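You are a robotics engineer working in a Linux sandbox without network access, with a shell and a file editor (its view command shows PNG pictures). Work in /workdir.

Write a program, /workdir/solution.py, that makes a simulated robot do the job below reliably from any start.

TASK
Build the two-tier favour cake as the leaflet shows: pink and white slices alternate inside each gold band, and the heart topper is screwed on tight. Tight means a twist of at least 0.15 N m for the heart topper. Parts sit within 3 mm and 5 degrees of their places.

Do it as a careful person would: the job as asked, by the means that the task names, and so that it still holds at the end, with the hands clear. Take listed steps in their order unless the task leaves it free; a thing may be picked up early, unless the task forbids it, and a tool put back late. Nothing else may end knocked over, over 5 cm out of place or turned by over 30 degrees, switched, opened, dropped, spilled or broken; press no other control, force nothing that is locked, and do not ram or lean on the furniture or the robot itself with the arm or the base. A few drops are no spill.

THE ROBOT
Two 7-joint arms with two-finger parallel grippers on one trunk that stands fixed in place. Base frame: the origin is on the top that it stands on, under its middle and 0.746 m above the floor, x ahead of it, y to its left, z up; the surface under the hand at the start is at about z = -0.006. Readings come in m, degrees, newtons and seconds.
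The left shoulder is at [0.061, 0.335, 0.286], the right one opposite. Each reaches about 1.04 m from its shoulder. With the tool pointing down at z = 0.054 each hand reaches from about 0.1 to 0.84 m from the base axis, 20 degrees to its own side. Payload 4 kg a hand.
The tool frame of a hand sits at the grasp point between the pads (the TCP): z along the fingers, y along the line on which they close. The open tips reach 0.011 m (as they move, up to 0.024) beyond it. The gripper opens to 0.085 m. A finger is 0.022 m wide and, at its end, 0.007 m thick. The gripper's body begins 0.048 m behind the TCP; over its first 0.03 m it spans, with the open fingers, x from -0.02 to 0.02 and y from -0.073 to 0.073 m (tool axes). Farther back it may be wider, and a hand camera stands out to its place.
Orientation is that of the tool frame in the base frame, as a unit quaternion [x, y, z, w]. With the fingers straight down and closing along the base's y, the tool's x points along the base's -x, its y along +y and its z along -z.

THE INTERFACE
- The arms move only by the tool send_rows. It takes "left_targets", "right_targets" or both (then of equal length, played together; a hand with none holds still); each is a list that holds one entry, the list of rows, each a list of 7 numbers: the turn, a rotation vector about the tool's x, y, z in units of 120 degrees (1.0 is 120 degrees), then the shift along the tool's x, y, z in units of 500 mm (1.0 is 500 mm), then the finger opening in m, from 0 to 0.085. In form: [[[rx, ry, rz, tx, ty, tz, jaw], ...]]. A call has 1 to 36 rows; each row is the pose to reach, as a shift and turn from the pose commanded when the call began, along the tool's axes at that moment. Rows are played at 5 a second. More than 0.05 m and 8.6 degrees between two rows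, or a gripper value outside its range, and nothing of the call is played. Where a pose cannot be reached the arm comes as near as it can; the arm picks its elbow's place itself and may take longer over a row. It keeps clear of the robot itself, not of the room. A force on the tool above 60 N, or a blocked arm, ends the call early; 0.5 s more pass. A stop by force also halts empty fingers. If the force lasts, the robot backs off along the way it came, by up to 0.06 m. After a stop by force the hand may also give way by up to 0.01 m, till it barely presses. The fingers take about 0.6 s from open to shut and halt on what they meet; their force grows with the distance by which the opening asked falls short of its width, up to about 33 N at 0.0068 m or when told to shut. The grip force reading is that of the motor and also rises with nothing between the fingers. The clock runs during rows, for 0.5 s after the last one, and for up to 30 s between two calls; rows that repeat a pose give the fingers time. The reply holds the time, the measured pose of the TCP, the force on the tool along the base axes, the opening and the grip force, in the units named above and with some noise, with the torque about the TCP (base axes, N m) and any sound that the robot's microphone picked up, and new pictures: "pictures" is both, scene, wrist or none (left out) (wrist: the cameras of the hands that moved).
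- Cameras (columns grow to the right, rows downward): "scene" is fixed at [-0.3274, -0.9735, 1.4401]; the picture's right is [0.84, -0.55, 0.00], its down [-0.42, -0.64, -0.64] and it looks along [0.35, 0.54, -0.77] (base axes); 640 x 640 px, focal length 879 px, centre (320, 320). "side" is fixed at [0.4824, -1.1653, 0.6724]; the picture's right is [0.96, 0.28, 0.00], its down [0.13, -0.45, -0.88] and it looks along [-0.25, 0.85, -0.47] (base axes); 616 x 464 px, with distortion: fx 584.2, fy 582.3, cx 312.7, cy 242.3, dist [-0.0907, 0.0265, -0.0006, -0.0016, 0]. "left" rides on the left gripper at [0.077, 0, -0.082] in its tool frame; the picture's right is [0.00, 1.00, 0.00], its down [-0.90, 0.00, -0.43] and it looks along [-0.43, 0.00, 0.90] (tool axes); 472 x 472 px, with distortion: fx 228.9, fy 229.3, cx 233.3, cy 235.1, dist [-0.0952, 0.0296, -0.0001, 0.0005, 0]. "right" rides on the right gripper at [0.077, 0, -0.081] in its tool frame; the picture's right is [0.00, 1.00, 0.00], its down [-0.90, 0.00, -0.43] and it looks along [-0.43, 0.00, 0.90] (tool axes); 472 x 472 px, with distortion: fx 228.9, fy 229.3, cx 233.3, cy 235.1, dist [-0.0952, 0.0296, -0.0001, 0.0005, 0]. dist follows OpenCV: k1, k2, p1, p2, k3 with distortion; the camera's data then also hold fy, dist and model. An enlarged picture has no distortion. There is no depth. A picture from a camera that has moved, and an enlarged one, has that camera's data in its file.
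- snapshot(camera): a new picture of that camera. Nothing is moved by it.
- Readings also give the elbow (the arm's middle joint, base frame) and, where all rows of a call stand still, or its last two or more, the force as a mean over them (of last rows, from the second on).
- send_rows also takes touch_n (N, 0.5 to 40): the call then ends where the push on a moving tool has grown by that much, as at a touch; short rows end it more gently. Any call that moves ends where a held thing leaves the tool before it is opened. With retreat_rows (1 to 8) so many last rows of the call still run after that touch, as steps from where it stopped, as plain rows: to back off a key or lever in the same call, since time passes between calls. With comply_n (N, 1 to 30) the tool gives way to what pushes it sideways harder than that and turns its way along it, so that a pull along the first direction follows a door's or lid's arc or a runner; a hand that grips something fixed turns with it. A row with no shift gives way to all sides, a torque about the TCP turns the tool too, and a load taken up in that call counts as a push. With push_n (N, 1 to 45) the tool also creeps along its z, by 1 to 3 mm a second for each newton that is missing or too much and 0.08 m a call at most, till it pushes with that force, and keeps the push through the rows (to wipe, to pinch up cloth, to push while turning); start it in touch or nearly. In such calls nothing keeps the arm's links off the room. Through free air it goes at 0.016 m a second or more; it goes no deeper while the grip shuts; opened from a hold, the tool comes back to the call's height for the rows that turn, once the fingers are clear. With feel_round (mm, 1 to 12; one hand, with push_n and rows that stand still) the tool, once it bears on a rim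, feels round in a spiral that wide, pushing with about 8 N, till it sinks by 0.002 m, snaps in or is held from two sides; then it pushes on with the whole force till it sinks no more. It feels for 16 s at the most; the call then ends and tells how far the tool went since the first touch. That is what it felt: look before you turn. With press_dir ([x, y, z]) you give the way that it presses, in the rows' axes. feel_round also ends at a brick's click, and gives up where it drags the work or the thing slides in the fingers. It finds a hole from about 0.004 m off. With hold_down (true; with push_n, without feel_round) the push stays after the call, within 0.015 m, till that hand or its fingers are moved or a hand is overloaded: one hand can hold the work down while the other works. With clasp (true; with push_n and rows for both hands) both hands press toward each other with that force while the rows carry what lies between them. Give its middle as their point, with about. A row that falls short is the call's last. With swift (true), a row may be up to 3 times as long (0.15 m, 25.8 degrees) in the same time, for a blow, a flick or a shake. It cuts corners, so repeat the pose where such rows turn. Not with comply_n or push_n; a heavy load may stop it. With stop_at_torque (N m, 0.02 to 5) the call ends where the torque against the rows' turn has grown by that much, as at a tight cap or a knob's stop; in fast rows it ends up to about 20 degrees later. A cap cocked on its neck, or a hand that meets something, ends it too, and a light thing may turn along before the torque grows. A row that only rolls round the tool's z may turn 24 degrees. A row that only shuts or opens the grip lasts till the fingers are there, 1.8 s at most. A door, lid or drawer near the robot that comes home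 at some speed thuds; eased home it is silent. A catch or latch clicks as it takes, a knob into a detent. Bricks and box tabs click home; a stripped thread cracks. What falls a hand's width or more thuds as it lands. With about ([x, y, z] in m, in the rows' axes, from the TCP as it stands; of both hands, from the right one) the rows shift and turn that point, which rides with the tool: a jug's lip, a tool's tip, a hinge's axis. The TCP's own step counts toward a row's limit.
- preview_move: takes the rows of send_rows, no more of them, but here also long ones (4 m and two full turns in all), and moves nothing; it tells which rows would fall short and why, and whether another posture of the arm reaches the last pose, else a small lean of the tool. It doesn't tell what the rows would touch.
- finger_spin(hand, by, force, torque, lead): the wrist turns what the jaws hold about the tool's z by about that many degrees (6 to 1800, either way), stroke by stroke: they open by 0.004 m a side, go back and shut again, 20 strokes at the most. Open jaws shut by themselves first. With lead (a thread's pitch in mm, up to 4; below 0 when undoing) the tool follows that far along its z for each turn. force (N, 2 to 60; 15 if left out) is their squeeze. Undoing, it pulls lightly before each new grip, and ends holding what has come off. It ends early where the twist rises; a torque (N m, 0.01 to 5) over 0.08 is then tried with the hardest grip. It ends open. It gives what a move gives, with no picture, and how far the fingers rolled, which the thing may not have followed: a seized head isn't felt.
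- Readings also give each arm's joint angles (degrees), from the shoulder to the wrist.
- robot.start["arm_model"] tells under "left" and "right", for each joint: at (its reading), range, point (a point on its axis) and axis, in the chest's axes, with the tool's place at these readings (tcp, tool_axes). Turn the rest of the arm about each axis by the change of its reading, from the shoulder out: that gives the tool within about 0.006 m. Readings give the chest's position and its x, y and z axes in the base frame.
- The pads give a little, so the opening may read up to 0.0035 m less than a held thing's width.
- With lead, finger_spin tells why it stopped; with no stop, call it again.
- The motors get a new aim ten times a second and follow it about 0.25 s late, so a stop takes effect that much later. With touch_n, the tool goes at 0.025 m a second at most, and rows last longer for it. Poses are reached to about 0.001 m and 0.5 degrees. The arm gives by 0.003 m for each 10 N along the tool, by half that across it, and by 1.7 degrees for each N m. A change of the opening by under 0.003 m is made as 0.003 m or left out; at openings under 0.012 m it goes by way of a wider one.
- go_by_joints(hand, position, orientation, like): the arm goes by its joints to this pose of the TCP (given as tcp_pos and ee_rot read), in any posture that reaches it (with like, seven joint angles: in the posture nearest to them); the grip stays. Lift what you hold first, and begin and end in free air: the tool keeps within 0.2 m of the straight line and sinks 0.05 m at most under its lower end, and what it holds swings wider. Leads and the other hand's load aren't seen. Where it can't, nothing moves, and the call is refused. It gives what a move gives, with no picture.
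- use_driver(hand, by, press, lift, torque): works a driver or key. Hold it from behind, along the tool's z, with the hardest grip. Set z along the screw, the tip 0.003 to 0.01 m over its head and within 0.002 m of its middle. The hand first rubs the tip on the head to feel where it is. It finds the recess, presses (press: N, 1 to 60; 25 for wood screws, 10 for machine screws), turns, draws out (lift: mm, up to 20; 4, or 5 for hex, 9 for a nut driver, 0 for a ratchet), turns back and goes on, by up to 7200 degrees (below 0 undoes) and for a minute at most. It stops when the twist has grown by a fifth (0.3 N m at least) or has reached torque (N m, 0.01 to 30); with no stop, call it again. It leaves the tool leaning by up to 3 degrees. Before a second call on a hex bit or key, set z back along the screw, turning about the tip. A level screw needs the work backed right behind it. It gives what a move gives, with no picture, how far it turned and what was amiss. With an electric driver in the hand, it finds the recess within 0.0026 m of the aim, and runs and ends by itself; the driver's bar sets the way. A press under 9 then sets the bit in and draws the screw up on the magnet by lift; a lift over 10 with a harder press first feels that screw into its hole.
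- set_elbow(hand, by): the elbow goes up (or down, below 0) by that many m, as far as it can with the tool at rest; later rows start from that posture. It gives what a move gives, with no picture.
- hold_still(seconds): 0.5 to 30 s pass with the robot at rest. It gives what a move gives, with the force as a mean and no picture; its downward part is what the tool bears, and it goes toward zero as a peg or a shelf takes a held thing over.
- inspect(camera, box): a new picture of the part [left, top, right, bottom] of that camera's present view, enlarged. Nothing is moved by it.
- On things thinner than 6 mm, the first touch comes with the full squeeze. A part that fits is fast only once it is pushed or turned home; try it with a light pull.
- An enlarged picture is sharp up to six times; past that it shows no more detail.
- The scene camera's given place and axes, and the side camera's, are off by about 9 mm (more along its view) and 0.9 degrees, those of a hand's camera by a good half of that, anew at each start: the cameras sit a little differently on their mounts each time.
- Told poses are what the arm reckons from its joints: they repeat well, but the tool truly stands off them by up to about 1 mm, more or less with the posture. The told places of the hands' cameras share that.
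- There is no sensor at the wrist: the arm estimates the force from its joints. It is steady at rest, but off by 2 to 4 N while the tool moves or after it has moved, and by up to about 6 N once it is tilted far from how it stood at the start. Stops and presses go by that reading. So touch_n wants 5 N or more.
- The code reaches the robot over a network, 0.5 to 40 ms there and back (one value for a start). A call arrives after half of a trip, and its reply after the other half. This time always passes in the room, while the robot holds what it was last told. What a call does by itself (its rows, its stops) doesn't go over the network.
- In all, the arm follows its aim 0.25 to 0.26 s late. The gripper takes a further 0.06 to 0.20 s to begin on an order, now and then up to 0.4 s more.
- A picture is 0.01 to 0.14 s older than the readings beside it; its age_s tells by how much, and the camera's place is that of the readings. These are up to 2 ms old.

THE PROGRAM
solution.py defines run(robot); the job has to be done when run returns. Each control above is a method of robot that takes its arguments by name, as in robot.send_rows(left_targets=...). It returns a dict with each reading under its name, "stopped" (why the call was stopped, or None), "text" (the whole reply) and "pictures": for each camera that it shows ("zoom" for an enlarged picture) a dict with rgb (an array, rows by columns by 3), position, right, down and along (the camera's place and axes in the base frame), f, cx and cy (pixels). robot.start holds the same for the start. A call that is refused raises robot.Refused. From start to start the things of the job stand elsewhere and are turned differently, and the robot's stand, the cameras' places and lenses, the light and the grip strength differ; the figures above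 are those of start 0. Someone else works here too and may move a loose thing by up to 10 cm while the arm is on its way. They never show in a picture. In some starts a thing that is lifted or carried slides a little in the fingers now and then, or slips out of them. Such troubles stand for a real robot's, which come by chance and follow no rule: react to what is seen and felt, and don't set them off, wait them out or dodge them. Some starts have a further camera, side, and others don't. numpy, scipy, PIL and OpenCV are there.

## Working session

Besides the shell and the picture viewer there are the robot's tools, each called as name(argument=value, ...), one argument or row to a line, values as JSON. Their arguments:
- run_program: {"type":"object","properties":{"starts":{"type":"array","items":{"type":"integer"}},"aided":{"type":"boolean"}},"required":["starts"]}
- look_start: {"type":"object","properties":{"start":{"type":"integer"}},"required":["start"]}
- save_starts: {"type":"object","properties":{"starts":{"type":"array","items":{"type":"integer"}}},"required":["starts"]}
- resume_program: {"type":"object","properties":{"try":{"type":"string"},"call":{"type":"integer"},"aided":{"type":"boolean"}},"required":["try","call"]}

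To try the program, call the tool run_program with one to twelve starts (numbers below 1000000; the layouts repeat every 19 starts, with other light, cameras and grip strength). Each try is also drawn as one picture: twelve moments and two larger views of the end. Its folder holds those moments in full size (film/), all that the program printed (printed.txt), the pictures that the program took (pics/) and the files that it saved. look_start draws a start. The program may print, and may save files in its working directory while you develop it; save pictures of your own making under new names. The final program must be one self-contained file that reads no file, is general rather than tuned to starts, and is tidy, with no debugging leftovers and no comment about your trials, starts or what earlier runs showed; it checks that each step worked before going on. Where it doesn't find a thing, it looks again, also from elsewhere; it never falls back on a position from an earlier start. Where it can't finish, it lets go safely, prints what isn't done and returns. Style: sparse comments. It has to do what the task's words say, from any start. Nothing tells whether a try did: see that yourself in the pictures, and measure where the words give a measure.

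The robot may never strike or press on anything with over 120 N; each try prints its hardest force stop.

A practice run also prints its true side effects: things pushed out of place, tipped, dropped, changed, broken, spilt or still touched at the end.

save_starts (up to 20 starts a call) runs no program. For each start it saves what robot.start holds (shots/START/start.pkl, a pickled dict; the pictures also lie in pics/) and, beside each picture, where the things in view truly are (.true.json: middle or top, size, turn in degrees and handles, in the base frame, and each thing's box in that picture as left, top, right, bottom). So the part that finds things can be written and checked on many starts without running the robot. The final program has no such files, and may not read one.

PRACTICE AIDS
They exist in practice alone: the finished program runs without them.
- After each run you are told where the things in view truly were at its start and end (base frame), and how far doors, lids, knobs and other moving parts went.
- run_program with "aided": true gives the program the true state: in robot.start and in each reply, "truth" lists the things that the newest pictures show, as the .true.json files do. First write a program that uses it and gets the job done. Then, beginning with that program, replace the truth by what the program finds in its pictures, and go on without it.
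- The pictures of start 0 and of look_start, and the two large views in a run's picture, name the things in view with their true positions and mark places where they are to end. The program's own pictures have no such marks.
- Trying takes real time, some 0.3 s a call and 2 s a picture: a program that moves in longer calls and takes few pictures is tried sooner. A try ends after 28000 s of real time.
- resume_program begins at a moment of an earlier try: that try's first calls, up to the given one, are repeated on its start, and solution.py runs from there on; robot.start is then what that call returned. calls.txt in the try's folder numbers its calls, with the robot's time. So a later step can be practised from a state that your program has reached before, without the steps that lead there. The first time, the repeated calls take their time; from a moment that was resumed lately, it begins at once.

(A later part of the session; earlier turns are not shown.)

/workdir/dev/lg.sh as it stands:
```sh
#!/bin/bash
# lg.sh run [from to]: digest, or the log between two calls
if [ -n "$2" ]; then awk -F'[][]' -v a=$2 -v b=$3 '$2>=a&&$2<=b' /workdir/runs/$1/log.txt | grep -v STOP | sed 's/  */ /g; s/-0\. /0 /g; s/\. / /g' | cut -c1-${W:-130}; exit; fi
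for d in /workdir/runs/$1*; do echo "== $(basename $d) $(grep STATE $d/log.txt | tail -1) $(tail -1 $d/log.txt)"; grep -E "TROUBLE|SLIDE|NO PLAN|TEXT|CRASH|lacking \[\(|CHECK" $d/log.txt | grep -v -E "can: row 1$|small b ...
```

run_program(
  starts=[19,20,21,22,24,25,27,28,29,32,33,34],
)

```text
start 19: the program ran to its end; ended at 887 s after 492 calls; force stops 0; side effects: none; picture: runs/026_start19/film.png
truly, at the start (base frame, m): cake board middle [0.271, -0.012, 0.07], turned -93.0 degrees; long white pillar middle [0.398, -0.397, 0.027], turned -64.0 degrees; large gold band middle [0.394, -0.233, 0.004], turned -93.0 degrees; silver tier plate middle [0.444, 0.09, 0.005], turned -93.0 degrees; short pink pillar middle [0.15, -0.344, 0.012], turned -72.0 degrees; small gold band middle [0.374, -0.227, 0.003], turned -83.0 degrees; large pink cake slice middle [0.229, 0.135, 0.023], turned -99.0 degrees; large white cake slice middle [0.096, 0.223, 0.023], turned -97.0 degrees; large pink cake slice middle [0.213, 0.246, 0.023], turned -58.0 degrees; large white cake slice middle [0.321, 0.133, 0.023], turned -96.0 degrees; large pink cake slice middle [0.245, 0.369, 0.023], turned -114.0 degrees; large white cake slice middle [0.327, 0.267, 0.023], turned -90.0 degrees; large pink cake slice middle [0.446, 0.227, 0.023], turned -95.0 degrees; large white cake slice middle [0.433, 0.345, 0.023], turned -74.0 degrees; small pink cake slice middle [0.078, -0.138, 0.018], turned -102.0 degrees; small white cake slice middle [0.189, -0.156, 0.018], turned -77.0 degrees
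truly, at the end (base frame, m): cake board middle [0.271, -0.012, 0.07], turned -93.0 degrees; long white pillar middle [0.271, -0.011, 0.044], turned -63.0 degrees; large gold band middle [0.272, -0.012, 0.017], turned -21.0 degrees; silver tier plate middle [0.271, -0.011, 0.088], turned 63.0 degrees; short pink pillar middle [0.271, -0.012, 0.118], turned -72.0 degrees; small gold band middle [0.271, -0.01, 0.09], turned -30.0 degrees; large pink cake slice middle [0.271, -0.059, 0.04], turned -180.0 degrees; large white cake slice middle [0.305, 0.022, 0.04], turned -45.0 degrees; large pink cake slice middle [0.272, 0.035, 0.04], turned 0.0 degrees; large white cake slice middle [0.239, 0.021, 0.04], turned 45.0 degrees; large pink cake slice middle [0.318, -0.012, 0.04], turned -90.0 degrees; large white cake slice middle [0.305, -0.045, 0.04], turned -135.0 degrees; large pink cake slice middle [0.225, -0.012, 0.04], turned 90.0 degrees; large white cake slice middle [0.238, -0.045, 0.04], turned 135.0 degrees; small pink cake slice middle [0.255, -0.04, 0.108], turned 151.0 degrees; small white cake slice middle [0.288, -0.04, 0.108], turned -149.0 degrees
Stopped, because the white small slice cannot be reached. Not done: small slice, heart topper.

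start 20: the program ran to its end; ended at 973 s after 560 calls; force stops 0; side effects: none; picture: runs/026_start20/film.png
truly, at the start (base frame, m): cake board middle [0.291, -0.052, 0.071], turned -80.0 degrees; long white pillar middle [0.528, -0.391, 0.027], turned -106.0 degrees; large gold band middle [0.457, -0.244, 0.004], turned -79.0 degrees; silver tier plate middle [0.436, 0.099, 0.006], turned -79.0 degrees; short pink pillar middle [0.287, -0.434, 0.012], turned -54.0 degrees; small gold band middle [0.472, -0.265, 0.003], turned -78.0 degrees; large pink cake slice middle [0.13, 0.077, 0.023], turned -57.0 degrees; large white cake slice middle [0.166, 0.287, 0.023], turned -76.0 degrees; large pink cake slice middle [0.15, 0.187, 0.023], turned -83.0 degrees; large white cake slice middle [0.308, 0.112, 0.023], turned -84.0 degrees; large pink cake slice middle [0.265, 0.306, 0.023], turned -81.0 degrees; large white cake slice middle [0.285, 0.217, 0.023], turned -89.0 degrees; large pink cake slice middle [0.387, 0.21, 0.023], turned -78.0 degrees; large white cake slice middle [0.366, 0.309, 0.023], turned -67.0 degrees; small pink cake slice middle [0.121, -0.18, 0.018], turned -106.0 degrees; small white cake slice middle [0.261, -0.221, 0.018], turned -85.0 degrees
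truly, at the end (base frame, m): cake board middle [0.292, -0.05, 0.071], turned -80.0 degrees; long white pillar middle [0.291, -0.05, 0.044], turned 20.0 degrees; large gold band middle [0.291, -0.05, 0.018], turned -78.0 degrees; silver tier plate middle [0.292, -0.051, 0.089], turned 71.0 degrees; short pink pillar middle [0.291, -0.051, 0.118], turned -53.0 degrees; small gold band middle [0.291, -0.051, 0.09], turned -176.0 degrees; large pink cake slice middle [0.292, -0.096, 0.04], turned -180.0 degrees; large white cake slice middle [0.325, -0.017, 0.04], turned -45.0 degrees; large pink cake slice middle [0.292, -0.004, 0.04], turned 0.0 degrees; large white cake slice middle [0.259, -0.017, 0.04], turned 45.0 degrees; large pink cake slice middle [0.339, -0.049, 0.04], turned -90.0 degrees; large white cake slice middle [0.259, -0.084, 0.04], turned 135.0 degrees; large pink cake slice middle [0.245, -0.051, 0.04], turned 90.0 degrees; large white cake slice middle [0.325, -0.083, 0.04], turned -135.0 degrees; small pink cake slice middle [0.275, -0.079, 0.108], turned 150.0 degrees; small white cake slice middle [0.307, -0.022, 0.108], turned -30.0 degrees

start 21: the program ran to its end; ended at 978 s after 573 calls; force stops 0; side effects: none; picture: runs/026_start21/film.png
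truly, at the start (base frame, m): cake board middle [0.255, 0.029, 0.074], turned -84.0 degrees; long white pillar middle [0.464, -0.319, 0.03], turned -108.0 degrees; large gold band middle [0.416, -0.174, 0.007], turned -91.0 degrees; silver tier plate middle [0.451, 0.151, 0.009], turned -83.0 degrees; short pink pillar middle [0.383, -0.297, 0.015], turned -64.0 degrees; small gold band middle [0.402, -0.192, 0.006], turned -87.0 degrees; large pink cake slice middle [0.169, 0.178, 0.026], turned -103.0 degrees; large white cake slice middle [0.196, 0.398, 0.026], turned -78.0 degrees; large pink cake slice middle [0.205, 0.287, 0.026], turned -87.0 degrees; large white cake slice middle [0.304, 0.181, 0.026], turned -93.0 degrees; large pink cake slice middle [0.3, 0.405, 0.026], turned -100.0 degrees; large white cake slice middle [0.293, 0.267, 0.026], turned -83.0 degrees; large pink cake slice middle [0.424, 0.279, 0.026], turned -81.0 degrees; large white cake slice middle [0.407, 0.38, 0.026], turned -64.0 degrees; small pink cake slice middle [0.131, -0.172, 0.021], turned -59.0 degrees; small white cake slice middle [0.102, -0.017, 0.021], turned -81.0 degrees
truly, at the end (base frame, m): cake board middle [0.271, 0.044, 0.074], turned -97.0 degrees; long white pillar middle [0.27, 0.045, 0.047], turned -78.0 degrees; large gold band middle [0.267, 0.047, 0.023], turned -11.0 degrees; silver tier plate middle [0.27, 0.044, 0.091], turned -10.0 degrees; short pink pillar middle [0.27, 0.045, 0.121], turned -172.0 degrees; small gold band middle [0.269, 0.043, 0.093], turned -18.0 degrees; large pink cake slice middle [0.255, 0.002, 0.043], turned 168.0 degrees; large white cake slice middle [0.226, 0.021, 0.043], turned 123.0 degrees; large pink cake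 slice middle [0.314, 0.04, 0.043], turned -100.0 degrees; large white cake slice middle [0.24, 0.085, 0.043], turned 35.0 degrees; large pink cake slice middle [0.273, 0.094, 0.043], turned -9.0 degrees; large white cake slice middle [0.293, 0.007, 0.043], turned -146.0 degrees; large pink cake slice middle [0.22, 0.057, 0.043], turned 80.0 degrees; large white cake slice middle [0.304, 0.076, 0.043], turned -54.0 degrees; small pink cake slice middle [0.302, 0.037, 0.111], turned -100.0 degrees; small white cake slice middle [0.236, 0.048, 0.111], turned 75.0 degrees

start 22: the program ran to its end; ended at 942 s after 551 calls; force stops 0; side effects: none; picture: runs/026_start22/film.png
truly, at the start (base frame, m): cake board middle [0.279, 0.075, 0.068], turned -100.0 degrees; long white pillar middle [0.335, -0.258, 0.024], turned -107.0 degrees; large gold band middle [0.389, -0.15, 0.001], turned -98.0 degrees; silver tier plate middle [0.468, 0.167, 0.002], turned -98.0 degrees; short pink pillar middle [0.137, -0.254, 0.009], turned -127.0 degrees; small gold band middle [0.382, -0.165, 0.0], turned -106.0 degrees; large pink cake slice middle [0.127, 0.204, 0.02], turned -101.0 degrees; large white cake slice middle [0.269, 0.423, 0.02], turned -68.0 degrees; large pink cake slice middle [0.202, 0.32, 0.02], turned -132.0 degrees; large white cake slice middle [0.319, 0.219, 0.02], turned -86.0 degrees; large pink cake slice middle [0.377, 0.417, 0.02], turned -92.0 degrees; large white cake slice middle [0.335, 0.314, 0.02], turned -74.0 degrees; large pink cake slice middle [0.45, 0.296, 0.02], turned -84.0 degrees; large white cake slice middle [0.495, 0.376, 0.02], turned -94.0 degrees; small pink cake slice middle [0.077, -0.102,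 0.015], turned -102.0 degrees; small white cake slice middle [0.092, 0.028, 0.015], turned -104.0 degrees
truly, at the end (base frame, m): cake board middle [0.459, -0.11, 0.068], turned -115.0 degrees; long white pillar middle [0.46, -0.11, 0.041], turned -153.0 degrees; large gold band middle [0.46, -0.11, 0.014], turned 25.0 degrees; silver tier plate middle [0.46, -0.11, 0.085], turned 36.0 degrees; short pink pillar middle [0.459, -0.109, 0.115], turned 142.0 degrees; small gold band middle [0.462, -0.107, 0.089], turned -52.0 degrees; large pink cake slice middle [0.448, -0.157, 0.037], turned 167.0 degrees; large white cake slice middle [0.483, -0.152, 0.037], turned -148.0 degrees; large pink cake slice middle [0.506, -0.125, 0.037], turned -106.0 degrees; large white cake slice middle [0.433, -0.071, 0.037], turned 32.0 degrees; large pink cake slice middle [0.467, -0.063, 0.037], turned -13.0 degrees; large white cake slice middle [0.502, -0.085, 0.037], turned -57.0 degrees; large pink cake slice middle [0.414, -0.101, 0.037], turned 76.0 degrees; large white cake slice middle [0.42, -0.136, 0.037], turned 121.0 degrees; small pink cake slice middle [0.443, -0.136, 0.105], turned 147.0 degrees; small white cake slice middle [0.429, -0.098, 0.105], turned 78.0 degrees

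start 24: the program ran to its end; ended at 727 s after 305 calls; force stops 0; side effects: none; picture: runs/026_start24/film.png
truly, at the start (base frame, m): cake board middle [0.279, -0.092, 0.069], turned -81.0 degrees; long white pillar middle [0.362, -0.506, 0.026], turned -77.0 degrees; large gold band middle [0.442, -0.294, 0.003], turned -85.0 degrees; silver tier plate middle [0.446, 0.032, 0.004], turned -85.0 degrees; short pink pillar middle [0.238, -0.443, 0.011], turned -69.0 degrees; small gold band middle [0.443, -0.283, 0.002], turned -84.0 degrees; large pink cake slice middle [0.114, -0.033, 0.022], turned -94.0 degrees; large white cake slice middle [0.108, 0.173, 0.022], turned -87.0 degrees; large pink cake slice middle [0.199, 0.135, 0.022], turned -84.0 degrees; large white cake slice middle [0.317, 0.07, 0.022], turned -84.0 degrees; large pink cake slice middle [0.279, 0.271, 0.022], turned -97.0 degrees; large white cake slice middle [0.307, 0.156, 0.022], turned -103.0 degrees; large pink cake slice middle [0.407, 0.142, 0.022], turned -84.0 degrees; large white cake slice middle [0.372, 0.27, 0.022], turned -86.0 degrees; small pink cake slice middle [0.149, -0.267, 0.017], turned -69.0 degrees; small white cake slice middle [0.118, -0.163, 0.017], turned -106.0 degrees
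truly, at the end (base frame, m): cake board middle [0.279, -0.092, 0.069], turned -81.0 degrees; long white pillar middle [0.279, -0.092, 0.043], turned -77.0 degrees; large gold band middle [0.424, -0.307, 0.012], turned -84.0 degrees; silver tier plate middle [0.446, 0.032, 0.004], turned -85.0 degrees; short pink pillar middle [0.238, -0.443, 0.011], turned -69.0 degrees; small gold band middle [0.444, -0.281, 0.002], turned -84.0 degrees; large pink cake slice middle [0.114, -0.033, 0.022], turned -94.0 degrees; large white cake slice middle [0.108, 0.173, 0.022], turned -87.0 degrees; large pink cake slice middle [0.199, 0.135, 0.022], turned -84.0 degrees; large white cake slice middle [0.317, 0.07, 0.022], turned -84.0 degrees; large pink cake slice middle [0.279, 0.271, 0.022], turned -97.0 degrees; large white cake slice middle [0.307, 0.156, 0.022], turned -103.0 degrees; large pink cake slice middle [0.407, 0.142, 0.022], turned -84.0 degrees; large white cake slice middle [0.372, 0.27, 0.022], turned -86.0 degrees; small pink cake slice middle [0.149, -0.267, 0.017], turned -69.0 degrees; small white cake slice middle [0.118, -0.163, 0.017], turned -106.0 degrees
Stopped, because no large band is in sight. Not done: large band, large slice, tier plate, short pillar, small band, small slice, heart topper.

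start 25: the program ran to its end; ended at 919 s after 551 calls; force stops 0; side effects: none; picture: runs/026_start25/film.png
truly, at the start (base frame, m): cake board middle [0.286, 0.047, 0.073], turned -100.0 degrees; long white pillar middle [0.287, -0.355, 0.03], turned -65.0 degrees; large gold band middle [0.379, -0.188, 0.007], turned -100.0 degrees; silver tier plate middle [0.472, 0.103, 0.008], turned -102.0 degrees; short pink pillar middle [0.154, -0.339, 0.015], turned -76.0 degrees; small gold band middle [0.363, -0.204, 0.006], turned -92.0 degrees; large pink cake slice middle [0.22, 0.202, 0.026], turned -102.0 degrees; large white cake slice middle [0.188, 0.419, 0.026], turned -77.0 degrees; large pink cake slice middle [0.263, 0.314, 0.026], turned -100.0 degrees; large white cake slice middle [0.36, 0.186, 0.026], turned -105.0 degrees; large pink cake slice middle [0.385, 0.395, 0.026], turned -67.0 degrees; large white cake slice middle [0.348, 0.274, 0.026], turned -102.0 degrees; large pink cake slice middle [0.448, 0.259, 0.026], turned -109.0 degrees; large white cake slice middle [0.496, 0.348, 0.026], turned -126.0 degrees; small pink cake slice middle [0.185, -0.154, 0.021], turned -101.0 degrees; small white cake slice middle [0.098, 0.037, 0.021], turned -64.0 degrees
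truly, at the end (base frame, m): cake board middle [0.287, 0.047, 0.073], turned -101.0 degrees; long white pillar middle [0.287, 0.048, 0.046], turned -125.0 degrees; large gold band middle [0.287, 0.047, 0.02], turned 19.0 degrees; silver tier plate middle [0.286, 0.048, 0.091], turned 45.0 degrees; short pink pillar middle [0.286, 0.047, 0.12], turned -138.0 degrees; small gold band middle [0.286, 0.047, 0.092], turned 16.0 degrees; large pink cake slice middle [0.334, 0.047, 0.043], turned -91.0 degrees; large white cake slice middle [0.253, 0.014, 0.043], turned 135.0 degrees; large pink cake slice middle [0.24, 0.047, 0.043], turned 89.0 degrees; large white cake slice middle [0.32, 0.079, 0.043], turned -46.0 degrees; large pink cake slice middle [0.287, 0.093, 0.043], turned 0.0 degrees; large white cake slice middle [0.318, 0.015, 0.043], turned -136.0 degrees; large pink cake slice middle [0.286, 0.0, 0.043], turned 179.0 degrees; large white cake slice middle [0.254, 0.081, 0.043], turned 44.0 degrees; small pink cake slice middle [0.318, 0.048, 0.111], turned -90.0 degrees; small white cake slice middle [0.301, 0.075, 0.111], turned -30.0 degrees

start 27: the program ran to its end; ended at 996 s after 554 calls; force stops 0; side effects: none; picture: runs/026_start27/film.png
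truly, at the start (base frame, m): cake board middle [0.273, -0.072, 0.075], turned -83.0 degrees; long white pillar middle [0.396, -0.39, 0.031], turned -94.0 degrees; large gold band middle [0.446, -0.266, 0.008], turned -82.0 degrees; silver tier plate middle [0.437, 0.061, 0.01], turned -82.0 degrees; short pink pillar middle [0.324, -0.422, 0.016], turned -95.0 degrees; small gold band middle [0.449, -0.273, 0.007], turned -74.0 degrees; large pink cake slice middle [0.111, -0.05, 0.027], turned -115.0 degrees; large white cake slice middle [0.134, 0.236, 0.027], turned -68.0 degrees; large pink cake slice middle [0.118, 0.06, 0.027], turned -52.0 degrees; large white cake slice middle [0.253, 0.071, 0.027], turned -78.0 degrees; large pink cake slice middle [0.259, 0.306, 0.027], turned -93.0 degrees; large white cake slice middle [0.266, 0.201, 0.027], turned -78.0 degrees; large pink cake slice middle [0.384, 0.189, 0.027], turned -82.0 degrees; large white cake slice middle [0.371, 0.292, 0.027], turned -95.0 degrees; small pink cake slice middle [0.173, -0.235, 0.022], turned -63.0 degrees; small white cake slice middle [0.12, -0.144, 0.022], turned -81.0 degrees
truly, at the end (base frame, m): cake board middle [0.272, -0.071, 0.075], turned -83.0 degrees; long white pillar middle [0.271, -0.072, 0.048], turned -96.0 degrees; large gold band middle [0.271, -0.072, 0.022], turned -113.0 degrees; silver tier plate middle [0.271, -0.072, 0.092], turned 127.0 degrees; short pink pillar middle [0.27, -0.072, 0.122], turned -97.0 degrees; small gold band middle [0.272, -0.072, 0.094], turned -142.0 degrees; large pink cake slice middle [0.271, -0.118, 0.044], turned -180.0 degrees; large white cake slice middle [0.305, -0.039, 0.044], turned -45.0 degrees; large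 pink cake slice middle [0.271, -0.025, 0.044], turned 0.0 degrees; large white cake slice middle [0.238, -0.039, 0.044], turned 45.0 degrees; large pink cake slice middle [0.318, -0.072, 0.044], turned -90.0 degrees; large white cake slice middle [0.238, -0.106, 0.044], turned 135.0 degrees; large pink cake slice middle [0.224, -0.072, 0.044], turned 90.0 degrees; large white cake slice middle [0.304, -0.105, 0.044], turned -135.0 degrees; small pink cake slice middle [0.255, -0.101, 0.112], turned 150.0 degrees; small white cake slice middle [0.289, -0.044, 0.112], turned -30.0 degrees

start 28: the program ran to its end; ended at 1242 s after 782 calls; force stops 0; side effects: none; picture: runs/026_start28/film.png
truly, at the start (base frame, m): cake board middle [0.26, 0.06, 0.073], turned -95.0 degrees; long white pillar middle [0.357, -0.286, 0.03], turned -109.0 degrees; large gold band middle [0.396, -0.157, 0.007], turned -94.0 degrees; silver tier plate middle [0.439, 0.062, 0.008], turned -94.0 degrees; short pink pillar middle [0.298, -0.341, 0.015], turned -98.0 degrees; small gold band middle [0.383, -0.173, 0.006], turned -101.0 degrees; large pink cake slice middle [0.112, 0.168, 0.026], turned -76.0 degrees; large white cake slice middle [0.177, 0.436, 0.026], turned -69.0 degrees; large pink cake slice middle [0.221, 0.244, 0.026], turned -72.0 degrees; large white cake slice middle [0.426, 0.199, 0.026], turned -106.0 degrees; large pink cake slice middle [0.306, 0.426, 0.026], turned -86.0 degrees; large white cake slice middle [0.291, 0.338, 0.026], turned -88.0 degrees; large pink cake slice middle [0.426, 0.283, 0.026], turned -96.0 degrees; large white cake slice middle [0.395, 0.401, 0.026], turned -101.0 degrees; small pink cake slice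 middle [0.134, -0.126, 0.021], turned -99.0 degrees; small white cake slice middle [0.106, 0.025, 0.021], turned -67.0 degrees
truly, at the end (base frame, m): cake board middle [0.26, 0.059, 0.073], turned -95.0 degrees; long white pillar middle [0.26, 0.059, 0.047], turned -107.0 degrees; large gold band middle [0.262, 0.059, 0.02], turned 26.0 degrees; silver tier plate middle [0.26, 0.059, 0.091], turned 58.0 degrees; short pink pillar middle [0.261, 0.06, 0.121], turned -144.0 degrees; small gold band middle [0.26, 0.059, 0.093], turned 27.0 degrees; large pink cake slice middle [0.263, 0.106, 0.043], turned 0.0 degrees; large white cake slice middle [0.228, 0.026, 0.043], turned 135.0 degrees; large pink cake slice middle [0.214, 0.059, 0.043], turned 90.0 degrees; large white cake slice middle [0.295, 0.092, 0.043], turned -45.0 degrees; large pink cake slice middle [0.309, 0.059, 0.043], turned -90.0 degrees; large white cake slice middle [0.294, 0.025, 0.043], turned -135.0 degrees; large pink cake slice middle [0.261, 0.012, 0.043], turned 180.0 degrees; large white cake slice middle [0.229, 0.093, 0.043], turned 44.0 degrees; small pink cake slice middle [0.243, 0.03, 0.111], turned 149.0 degrees; small white cake slice middle [0.278, 0.088, 0.111], turned -30.0 degrees
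Stopped, because the board is not where it was. Not done: heart topper.

start 29: the program ran to its end; ended at 905 s after 531 calls; force stops 0; side effects: none; picture: runs/026_start29/film.png
truly, at the start (base frame, m): cake board middle [0.268, -0.093, 0.073], turned -84.0 degrees; long white pillar middle [0.356, -0.494, 0.03], turned -72.0 degrees; large gold band middle [0.445, -0.276, 0.007], turned -82.0 degrees; silver tier plate middle [0.431, 0.043, 0.008], turned -80.0 degrees; short pink pillar middle [0.294, -0.492, 0.015], turned -92.0 degrees; small gold band middle [0.426, -0.292, 0.006], turned -74.0 degrees; large pink cake slice middle [0.209, 0.054, 0.026], turned -79.0 degrees; large white cake slice middle [0.063, 0.176, 0.026], turned -64.0 degrees; large pink cake slice middle [0.181, 0.16, 0.026], turned -76.0 degrees; large white cake slice middle [0.306, 0.07, 0.026], turned -68.0 degrees; large pink cake slice middle [0.195, 0.271, 0.026], turned -84.0 degrees; large white cake slice middle [0.277, 0.169, 0.026], turned -69.0 degrees; large pink cake slice middle [0.399, 0.164, 0.026], turned -101.0 degrees; large white cake slice middle [0.295, 0.285, 0.026], turned -64.0 degrees; small pink cake slice middle [0.185, -0.31, 0.021], turned -88.0 degrees; small white cake slice middle [0.244, -0.257, 0.021], turned -101.0 degrees
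truly, at the end (base frame, m): cake board middle [0.267, -0.093, 0.073], turned -83.0 degrees; long white pillar middle [0.267, -0.093, 0.047], turned -68.0 degrees; large gold band middle [0.267, -0.093, 0.02], turned -110.0 degrees; silver tier plate middle [0.267, -0.094, 0.091], turned -108.0 degrees; short pink pillar middle [0.267, -0.093, 0.121], turned -90.0 degrees; small gold band middle [0.267, -0.093, 0.093], turned -126.0 degrees; large pink cake slice middle [0.268, -0.139, 0.043], turned -178.0 degrees; large pink cake slice middle [0.313, -0.092, 0.043], turned -88.0 degrees; large white cake slice middle [0.233, -0.061, 0.043], turned 47.0 degrees; large pink cake slice middle [0.265, -0.047, 0.043], turned 2.0 degrees; large white cake slice middle [0.235, -0.128, 0.043], turned 136.0 degrees; large pink cake slice middle [0.22, -0.095, 0.043], turned 91.0 degrees; large white cake slice middle [0.299, -0.059, 0.043], turned -43.0 degrees; small pink cake slice middle [0.251, -0.122, 0.111], turned 151.0 degrees; small white cake slice middle [0.284, -0.122, 0.111], turned -148.0 degrees; small pink cake slice middle [0.25, -0.066, 0.111], turned 31.0 degrees

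start 32: the program ran to its end; ended at 1048 s after 590 calls; force stops 0; side effects: none; picture: runs/026_start32/film.png
truly, at the start (base frame, m): cake board middle [0.242, 0.008, 0.07], turned -86.0 degrees; long white pillar middle [0.439, -0.346, 0.026], turned -83.0 degrees; large gold band middle [0.431, -0.178, 0.003], turned -82.0 degrees; silver tier plate middle [0.421, 0.091, 0.005], turned -84.0 degrees; short pink pillar middle [0.371, -0.374, 0.011], turned -73.0 degrees; small gold band middle [0.425, -0.18, 0.002], turned -70.0 degrees; large pink cake slice middle [0.194, 0.16, 0.022], turned -81.0 degrees; large white cake slice middle [0.084, 0.198, 0.022], turned -102.0 degrees; large pink cake slice middle [0.187, 0.245, 0.022], turned -91.0 degrees; large white cake slice middle [0.284, 0.161, 0.022], turned -82.0 degrees; large pink cake slice middle [0.194, 0.335, 0.022], turned -86.0 degrees; large white cake slice middle [0.282, 0.264, 0.022], turned -88.0 degrees; large pink cake slice middle [0.433, 0.265, 0.022], turned -82.0 degrees; large white cake slice middle [0.344, 0.394, 0.022], turned -54.0 degrees; small pink cake slice middle [0.147, -0.174, 0.017], turned -101.0 degrees; small white cake slice middle [0.213, -0.149, 0.017], turned -76.0 degrees
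truly, at the end (base frame, m): cake board middle [0.241, 0.01, 0.07], turned -83.0 degrees; long white pillar middle [0.241, 0.01, 0.043], turned -155.0 degrees; large gold band middle [0.242, 0.01, 0.017], turned -20.0 degrees; silver tier plate middle [0.242, 0.011, 0.088], turned -127.0 degrees; short pink pillar middle [0.241, 0.011, 0.117], turned -68.0 degrees; small gold band middle [0.242, 0.01, 0.089], turned -32.0 degrees; large pink cake slice middle [0.195, 0.008, 0.039], turned 93.0 degrees; large white cake slice middle [0.273, 0.044, 0.039], turned -42.0 degrees; large pink cake slice middle [0.24, 0.057, 0.039], turned 3.0 degrees; large white cake slice middle [0.208, 0.041, 0.039], turned 48.0 degrees; large pink cake slice middle [0.288, 0.012, 0.039], turned -87.0 degrees; large white cake slice middle [0.211, -0.025, 0.039], turned 137.0 degrees; large pink cake slice middle [0.244, -0.036, 0.039], turned -177.0 degrees; large white cake slice middle [0.276, -0.022, 0.039], turned -132.0 degrees; small pink cake slice middle [0.274, 0.011, 0.107], turned -87.0 degrees; small white cake slice middle [0.257, 0.039, 0.107], turned -28.0 degrees

start 33: the program ran to its end; ended at 989 s after 572 calls; force stops 0; side effects: none; picture: runs/026_start33/film.png
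truly, at the start (base frame, m): cake board middle [0.289, -0.071, 0.072], turned -83.0 degrees; long white pillar middle [0.3, -0.451, 0.028], turned -52.0 degrees; large gold band middle [0.449, -0.267, 0.005], turned -83.0 degrees; silver tier plate middle [0.461, -0.021, 0.007], turned -78.0 degrees; short pink pillar middle [0.451, -0.445, 0.013], turned -84.0 degrees; small gold band middle [0.429, -0.257, 0.004], turned -100.0 degrees; large pink cake slice middle [0.172, 0.074, 0.025], turned -85.0 degrees; large white cake slice middle [0.118, 0.24, 0.025], turned -72.0 degrees; large pink cake slice middle [0.177, 0.161, 0.025], turned -77.0 degrees; large white cake slice middle [0.331, 0.09, 0.025], turned -61.0 degrees; large pink cake slice middle [0.268, 0.298, 0.025], turned -81.0 degrees; large white cake slice middle [0.272, 0.205, 0.025], turned -97.0 degrees; large pink cake slice middle [0.451, 0.105, 0.025], turned -99.0 degrees; large white cake slice middle [0.39, 0.223, 0.025], turned -108.0 degrees; small pink cake slice middle [0.207, -0.307, 0.02], turned -94.0 degrees; small white cake slice middle [0.148, -0.143, 0.02], turned -64.0 degrees
truly, at the end (base frame, m): cake board middle [0.29, -0.069, 0.072], turned -83.0 degrees; long white pillar middle [0.291, -0.069, 0.045], turned -53.0 degrees; large gold band middle [0.29, -0.068, 0.019], turned -23.0 degrees; silver tier plate middle [0.291, -0.068, 0.09], turned 127.0 degrees; short pink pillar middle [0.29, -0.068, 0.119], turned -83.0 degrees; small gold band middle [0.291, -0.069, 0.091], turned -157.0 degrees; large pink cake slice middle [0.289, -0.115, 0.042], turned 179.0 degrees; large white cake slice middle [0.324, -0.034, 0.042], turned -48.0 degrees; large pink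 cake slice middle [0.242, -0.069, 0.042], turned 89.0 degrees; large white cake slice middle [0.257, -0.036, 0.042], turned 44.0 degrees; large pink cake slice middle [0.337, -0.069, 0.042], turned -91.0 degrees; large white cake slice middle [0.256, -0.102, 0.042], turned 134.0 degrees; large pink cake slice middle [0.29, -0.022, 0.042], turned -1.0 degrees; large white cake slice middle [0.322, -0.103, 0.042], turned -137.0 degrees; small pink cake slice middle [0.325, -0.069, 0.11], turned -91.0 degrees; small white cake slice middle [0.308, -0.04, 0.11], turned -31.0 degrees

start 34: the program ran to its end; ended at 928 s after 555 calls; force stops 0; side effects: none; picture: runs/026_start34/film.png
truly, at the start (base frame, m): cake board middle [0.294, -0.051, 0.068], turned -80.0 degrees; long white pillar middle [0.476, -0.396, 0.024], turned -50.0 degrees; large gold band middle [0.471, -0.226, 0.001], turned -78.0 degrees; silver tier plate middle [0.438, 0.099, 0.003], turned -78.0 degrees; short pink pillar middle [0.42, -0.399, 0.009], turned -61.0 degrees; small gold band middle [0.453, -0.222, 0.0], turned -68.0 degrees; large pink cake slice middle [0.175, 0.087, 0.02], turned -66.0 degrees; large white cake slice middle [0.088, 0.214, 0.02], turned -97.0 degrees; large pink cake slice middle [0.195, 0.182, 0.02], turned -82.0 degrees; large white cake slice middle [0.291, 0.097, 0.02], turned -72.0 degrees; large pink cake slice middle [0.228, 0.283, 0.02], turned -98.0 degrees; large white cake slice middle [0.286, 0.199, 0.02], turned -78.0 degrees; large pink cake slice middle [0.383, 0.23, 0.02], turned -87.0 degrees; large white cake slice middle [0.37, 0.352, 0.02], turned -63.0 degrees; small pink cake slice middle [0.189, -0.266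, 0.015], turned -94.0 degrees; small white cake slice middle [0.109, -0.091, 0.015], turned -39.0 degrees
truly, at the end (base frame, m): cake board middle [0.294, -0.051, 0.068], turned -80.0 degrees; long white pillar middle [0.294, -0.052, 0.041], turned -139.0 degrees; large gold band middle [0.294, -0.051, 0.015], turned -32.0 degrees; silver tier plate middle [0.295, -0.052, 0.086], turned 71.0 degrees; short pink pillar middle [0.294, -0.052, 0.115], turned -61.0 degrees; small gold band middle [0.295, -0.052, 0.087], turned -57.0 degrees; large pink cake slice middle [0.294, -0.004, 0.037], turned 1.0 degrees; large white cake slice middle [0.327, -0.018, 0.037], turned -44.0 degrees; large pink cake slice middle [0.342, -0.052, 0.037], turned -89.0 degrees; large white cake slice middle [0.261, -0.02, 0.037], turned 45.0 degrees; large pink cake slice middle [0.246, -0.051, 0.037], turned 91.0 degrees; large white cake slice middle [0.262, -0.085, 0.037], turned 136.0 degrees; large pink cake slice middle [0.295, -0.098, 0.037], turned -179.0 degrees; large white cake slice middle [0.328, -0.084, 0.037], turned -134.0 degrees; small pink cake slice middle [0.328, -0.052, 0.105], turned -89.0 degrees; small white cake slice middle [0.262, -0.052, 0.105], turned 91.0 degrees
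```

```bash
cd /workdir/dev; H=24 ./lg.sh 026
```

```text
== 026_start19 [473] STATE 473 2 19 [492] real 1205 cpu 169
[233] held white large slice d [ 0.1 -0.1 -0.6] [ 0. 0.3 -4.8] m 0.91 s 0.71 SLIDE
[327] held white small slice d [ 0.3 0.5 -0. ] [ 0. 0. -3.4] m 0.93 s 0.77 SLIDE
[337] CHECK seated white small slice [ 1.6 -0.4 -0.1] [-0. 0. 3.8]
[337] CHECK seated white small slice [ 1.6 -0.4 -0.1] [-0. 0. 3.8]
[342] TROUBLE the white small slice is not where it was
[363] CHECK lying white small slice [552.1 153. 11. ] [-89.9 -20.4 -25.9] 0.78
[375] held pink small slice d [ 0.1 0.2 -1.5] [0. 0.5 6.6] m 0.84 s 0.60 SLIDE
[417] held white small slice d [-1.6 -0.2 2. ] [ 0.1 0.7 -0. ] m 0.92 s 0.72 SLIDE
[419] held white small slice d [ 1.9 0. -2.4] [ 0.3 -1.4 3.5] m 0.95 s 0.72 SLIDE
[442] held pink small slice d [ 0.2 0.2 -0.3] [ 0. 0.1 -2.6] m 0.93 s 0.72 SLIDE
[473] NO PLAN white small slice [552.1 153. ]
[473] NO PLAN white small slice [552.1 153. ]
[473] TROUBLE the white small slice cannot be reached
[475] NO PLAN white small slice [552.1 153. ]
[475] NO PLAN white small slice [552.1 153. ]
[475] TROUBLE the white small slice cannot be reached
[477] NO PLAN white small slice [552.1 153. ]
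[477] NO PLAN white small slice [552.1 153. ]
[477] TROUBLE the white small slice cannot be reached
[479] NO PLAN white small slice [552.1 153. ]
[479] NO PLAN white small slice [552.1 153. ]
[479] TROUBLE the white small slice cannot be reached
[481] NO PLAN white small slice [552.1 153. ]
[481] NO PLAN white small slice [552.1 153. ]
== 026_start20 [489] STATE 489 0 21 [560] real 1596 cpu 92
[163] TROUBLE the pink large slice is not where it was
[394] held white small slice d [ 0.4 0.1 -0.6] [-0.3 -0.2 -4.9] m 0.93 s 0.72 SLIDE
[445] NO PLAN red heart topper [ 181.1 -314.8]
[559] CHECK tight
== 026_start21 [504] STATE 504 0 21 [573] real 1634 cpu 89
[264] TROUBLE the white tier plate does not go down
[277] TROUBLE the white tier plate does not go down
[461] NO PLAN red heart topper [ 255.3 -337. ]
[502] TROUBLE the right hand did not get there (out of reach)
[572] TROUBLE the right hand did not get there (out of reach)
== 026_start22 [480] STATE 480 0 21 [551] real 1513 cpu 88
[63] held gold large band d [-0. -0.4 0.7] [-0.2 -0.1 2. ] m 1.00 s 0.27 SLIDE
[435] NO PLAN red heart topper [ 227.9 -337.2]
[478] TROUBLE the right hand did not get there (out of reach)
[483] TROUBLE the red heart topper is not where it was
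[487] TROUBLE the red heart topper is not where it was
[492] TROUBLE the right hand did not get there (out of reach)
[550] TROUBLE the right hand did not get there (out of reach)
== 026_start24 [52] STATE 52 19 2 [305] real 869 cpu 143
[64] TROUBLE the right hand did not get there (stopped in row 8 (right hand): the held thing left the tool
[95] TROUBLE no large band is in sight
[125] TROUBLE no large band is in sight
[154] TROUBLE no large band is in sight
[184] TROUBLE no large band is in sight
[214] TROUBLE no large band is in sight
[245] TROUBLE no large band is in sight
[273] TROUBLE no large band is in sight
[302] TROUBLE no large band is in sight
[302] TROUBLE no large band is in sight
== 026_start25 [479] STATE 479 0 21 [551] real 1463 cpu 90
[81] TROUBLE the white large slice is not where it was
[164] held pink large slice d [ 0.7 0.2 -1. ] [-0.4 -0.7 -5.2] m 0.94 s 0.75 SLIDE
[247] held white large slice d [-0. -0.1 -0.2] [ 0.1 0.1 -5. ] m 0.86 s 0.72 SLIDE
[477] TROUBLE the left hand did not get there (out of reach)
[482] TROUBLE the red heart topper is not where it was
[486] TROUBLE the red heart topper is not where it was
[491] TROUBLE the left hand did not get there (out of reach)
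[550] CHECK tight
== 026_start27 [495] STATE 495 0 21 [554] real 1562 cpu 107
[79] TROUBLE the white large slice is not where it was
[452] NO PLAN red heart topper [ 141.2 -344.3]
[553] CHECK tight
== 026_start28 [465] STATE 465 1 20 [782] real 1628 cpu 137
[251] TROUBLE the white tier plate is not where it was
[343] TROUBLE the board is not where it was
[348] TROUBLE the board is not where it was
[481] TROUBLE the board is not where it was
[486] TROUBLE the board is not where it was
[491] TROUBLE the board is not where it was
[516] TROUBLE the board is not where it was
[521] TROUBLE the board is not where it was
[526] TROUBLE the board is not where it was
[551] TROUBLE the board is not where it was
[556] TROUBLE the board is not where it was
[561] TROUBLE the board is not where it was
[586] TROUBLE the board is not where it was
[591] TROUBLE the board is not where it was
[596] TROUBLE the board is not where it was
[622] TROUBLE the board is not where it was
[627] TROUBLE the board is not where it was
[632] TROUBLE the board is not where it was
[657] TROUBLE the board is not where it was
[662] TROUBLE the board is not where it was
[667] TROUBLE the board is not where it was
[692] TROUBLE the board is not where it was
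[697] TROUBLE the board is not where it was
[702] TROUBLE the board is not where it was
== 026_start29 [477] STATE 477 0 21 [531] real 1404 cpu 90
[432] NO PLAN red heart topper [ 185.2 -393.1]
[530] CHECK tight
== 026_start32 [523] STATE 523 0 21 [590] real 1717 cpu 119
[385] held white small slice d [ 0.9 0.2 -1.8] [-0.5 -0.6 -4.9] m 0.87 s 0.71 SLIDE
[428] held pink small slice d [ 5.3 1.8 -7.8] [-0.7 -4.2 -4.5] m 0.82 s 0.74 SLIDE
[431] TROUBLE the fingers have no room to set the pink small slice down
[435] TROUBLE the fingers have no room to set the pink small slice down
[439] TROUBLE the fingers have no room to set the pink small slice down
[468] NO PLAN red heart topper [ 166.3 -390.2]
[521] TROUBLE the right hand did not get there (out of reach)
[589] CHECK tight
== 026_start33 [514] STATE 514 0 21 [572] real 1562 cpu 94
[106] held pink large slice d [ 0.5 -0.1 -0.5] [ 0.6 -0.5 3.6] m 0.91 s 0.70 SLIDE
[211] held white large slice d [1.4 0.1 0.5] [-0.1 -2.4 -0.1] m 0.82 s 0.65 SLIDE
[241] CHECK seated pink large slice [ 0.5 -0.1 -0.4] [ 0. -0. -5.9]
[241] CHECK seated pink large slice [ 0.5 -0.1 -0.4] [ 0. -0. -5.9]
[458] NO PLAN red heart topper [ 178. -447.8]
[571] CHECK tight
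== 026_start34 [488] STATE 488 0 21 [555] real 1538 cpu 87
[64] held gold large band d [0.1 0.7 0.5] [ 0.1 -0.2 -2. ] m 1.00 s 0.27 SLIDE
[432] NO PLAN red heart topper [ 228.1 -391.2]
[486] TROUBLE the right hand did not get there (out of reach)
[554] CHECK tight
```

```bash
cd /workdir/dev; W=170 ./lg.sh 026_start22 455 552; grep -E "^(47[0-9]|48[0-9]) " ../runs/026_start22/joints.txt
```

```text
[455] STATE 455 1 20
[456] PLAN red heart topper right from [ 380 -180.] to [279.4 75.2 134 ] 0 facing 0 tilt 0 cost 0.2
[459] measure red heart topper at [ 380.8 -179.5 -7.1] d [0.8 0.5 0.9] [0 0 -0.] m 0.97 s 0.96
[461] measure red heart topper at [ 380.7 -179.5 -7.3] d [0 0 -0.2] [0 0 0.] m 1.00 s 0.96
[462] guarded False err [0 -0.2 -0.6] [ 1.7 1.3 -0.6]
[463] jaws 0.0 6.0 24.4 [ 2.5 0.8 -1 ]
[465] held red heart topper d [ 0 0.2 -0.1] [ 0 -0.1 0.2] m 1.00 s 0.46 
[468] held red heart topper d [ 0.1 0 0 ] [ 0 0 0.2] m 1.00 s 0.46 
[469] place_cake white cake board at [279 74.5 -8.2] d [-0.4 -0.7 -0.2] [0 0 0.] m 0.72 s 0.27
[469] measure_cake white cake board at [279.4 74.4 -8.2] d [ 0.5 0 0 ] [0 0 0.] m 0.85 s 0.19
[471] held red heart topper d [ 0.1 0 -0.1] [ 0 0 0.1] m 1.00 s 0.48 
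[474] guarded False err [-1.4 0 1.7] [-0.8 1.4 2.3]
[476] twist 180 False tw -69.5 M 0.10 F [-1.6 -0.9 10.9] w 6.0
[477] jaws 11.0 10.8 0.1 [ 1.2 0.7 -2 ]
[478] TROUBLE the right hand did not get there (out of reach)
[479] jaws 15.8 15.9 0.0 [-1.7 0.6 -0.4]
[480] seated red heart topper [-0.7 0.1 4.1] [ 0 -0.1 -8.3]
[480] STATE 480 0 21
[483] measure red heart topper at [278.6 74.7 137.4] d [-0.1 0.2 -0.5] [ 0 0 2.] m 0.48 s 0.91
[483] TROUBLE the red heart topper is not where it was
[484] jaws 20.9 21.3 0.8 [3.6 1.3 3.9]
[487] measure red heart topper at [278.6 74.5 137.4] d [ 0 -0.2 0 ] [0 0 -0.6] m 0.46 s 0.96
[487] TROUBLE the red heart topper is not where it was
[488] jaws 25.7 26.1 0.0 [ 0.8 -0.5 -1.3]
[491] measure red heart topper at [278.6 74.7 137.7] d [0 0.2 0.2] [0 0 1.5] m 0.52 s 0.96
[492] TROUBLE the right hand did not get there (out of reach)
[493] jaws 32.9 33.3 0.0 [ 0.4 -0.9 1 ]
[496] measure red heart topper at [278.6 74.7 137.4] d [ 0 -0.1 -0.3] [0 0 1.1] m 0.56 s 0.96
[498] jaws 0.0 6.0 24.2 [1 2.7 0.8]
[500] twist 180 False tw -66.0 M 0.05 F [-1 -3.7 13.2] w 6.0
[501] jaws 48.0 48.0 0.1 [ 0.6 0.3 -0.1]
[504] measure red heart topper at [278.6 75.1 136.9] d [-0.2 0.2 0.1] [ 0 0 -0.] m 0.97 s 0.96
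[506] jaws 0.0 6.0 24.5 [ 0.5 -3.5 0.4]
[508] twist 180 False tw -66.2 M -0.06 F [ 0.9 -4.4 12.5] w 6.0
[509] jaws 48.0 48.3 0.0 [ 1.2 -0.7 -1 ]
[512] measure red heart topper at [278.8 75 136.4] d [-0.2 -0.3 0.3] [ 0 0 -0.1] m 0.97 s 0.96
[514] jaws 0.0 6.0 24.5 [ 0.6 1.5 -1 ]
[516] twist 180 False tw -66.2 M -0.02 F [-2 -5.8 14.4] w 6.0
[517] jaws 48.0 48.0 0.1 [-0.1 -1.5 -0.9]
[520] measure red heart topper at [278.7 75.5 135.9] d [-0.4 0 0.3] [ 0 0 -0.] m 0.97 s 0.96
[522] jaws 0.0 6.0 25.1 [-0.4 0.4 0 ]
[524] twist 180 False tw -66.1 M 0.01 F [-0.8 -4.7 12.9] w 6.0
[525] jaws 48.0 48.3 0.1 [ 0.8 -0.8 -0.5]
[528] measure red heart topper at [279.1 75.8 135.2] d [-0.1 0.2 0.2] [ 0 0 -0.1] m 0.97 s 0.96
[530] jaws 0.0 6.0 24.6 [ 0.3 1.3 -0.6]
[532] twist 180 False tw -65.9 M -0.01 F [ 0.3 -3 12 ] w 6.0
[533] jaws 48.0 48.0 0.2 [ 0.1 -0.4 0.5]
[536] measure red heart topper at [279.1 75.9 134.5] d [-0.5 0.2 0.3] [0 0 0.1] m 0.97 s 0.96
[538] jaws 0.0 6.0 24.5 [-0.4 -1.7 0.7]
[539] guarded True err [ 0.3 0.1 -0.4] [ 0.2 -1 2.5]
[539] twist 180 True tw 9.5 M -0.15 F [ 0.2 -1 2.5] w 6.0
[540] twist 1 False tw 8.9 M 0.07 F [-0.8 -3.8 13.5] w 6.0
[541] twist 1 False tw 7.5 M 0.08 F [ 0.4 -3.3 13.7] w 6.0
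[542] twist 1 False tw 6.3 M 0.11 F [ 0.8 -3.5 13.3] w 6.0
[543] twist 1 False tw 4.9 M 0.09 F [-0.4 -4 14 ] w 6.3
[544] guarded True err [0.3 0.1 0.1] [ 0.8 -0.4 1.1]
[544] twist 95 True tw -3.7 M -0.06 F [ 0.8 -0.4 1.1] w 6.0
[545] twist 1 False tw -4.4 M 0.22 F [-0.2 -3.8 12.3] w 6.3
[546] twist 1 False tw -5.4 M 0.24 F [-1.2 -4.7 13.7] w 6.3
[547] twist 1 False tw -6.7 M 0.33 F [-1.7 -2.8 12.4] w 6.3
[548] twist 1 False tw -7.9 M 0.33 F [-0.8 -3.5 13.8] w 6.3
[549] jaws 11.3 10.8 0.0 [ 0.9 1.2 -0.9]
[550] TROUBLE the right hand did not get there (out of reach)
[551] END
[551] real 1513 cpu 88
470 right [0.2797, 0.0746, 0.2068] [42.4, 29.0, -28.7, 91.4, 15.0, 63.6, 97.2]
472 right [0.2799, 0.0751, 0.1979] [42.6, 29.7, -28.5, 92.2, 15.4, 62.2, 96.8]
473 right [0.2795, 0.0746, 0.1984] [42.6, 29.6, -28.5, 92.2, 15.4, 62.3, 96.8]
474 right [0.2781, 0.0745, 0.1892] [43.7, 29.8, -26.9, 93.4, 15.0, 60.5, 97.1]
475 right [0.2785, 0.0744, 0.1887] [68.4, 26.9, 10.2, 94.6, -5.4, 58.9, -41.7]
476 right [0.2785, 0.0745, 0.1886] [72.2, 27.2, 15.6, 94.7, -8.0, 59.2, -62.0]
477 right [0.2785, 0.0744, 0.1885] [72.1, 27.2, 15.5, 94.7, -7.9, 59.2, -62.0]
478 right [0.2794, 0.0745, 0.202] [72.1, 26.3, 15.6, 93.3, -7.6, 61.4, -62.2]
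479 right [0.2794, 0.0745, 0.202] [72.1, 26.3, 15.6, 93.3, -7.6, 61.4, -62.2]
480 right [0.2792, 0.0741, 0.2063] [72.1, 25.9, 15.6, 93.0, -7.5, 62.1, -62.3]
481 right [0.2792, 0.0743, 0.209] [27.1, 37.2, -57.1, 91.3, 33.0, 69.3, 51.2]
482 right [0.2792, 0.0745, 0.209] [24.0, 41.7, -66.0, 91.0, 39.7, 73.3, 75.4]
484 right [0.2796, 0.0747, 0.2074] [24.1, 41.6, -65.6, 91.1, 39.7, 73.1, 75.0]
485 right [0.279, 0.0748, 0.2112] [24.1, 41.5, -65.8, 90.7, 39.3, 73.7, 75.3]
486 right [0.279, 0.0746, 0.2114] [23.9, 41.7, -66.3, 90.7, 39.6, 73.8, 77.0]
488 right [0.279, 0.0746, 0.2113] [23.9, 41.7, -66.3, 90.7, 39.6, 73.8, 77.0]
489 right [0.2791, 0.0745, 0.2166] [23.8, 41.3, -66.5, 90.2, 39.2, 74.5, 77.3]
```

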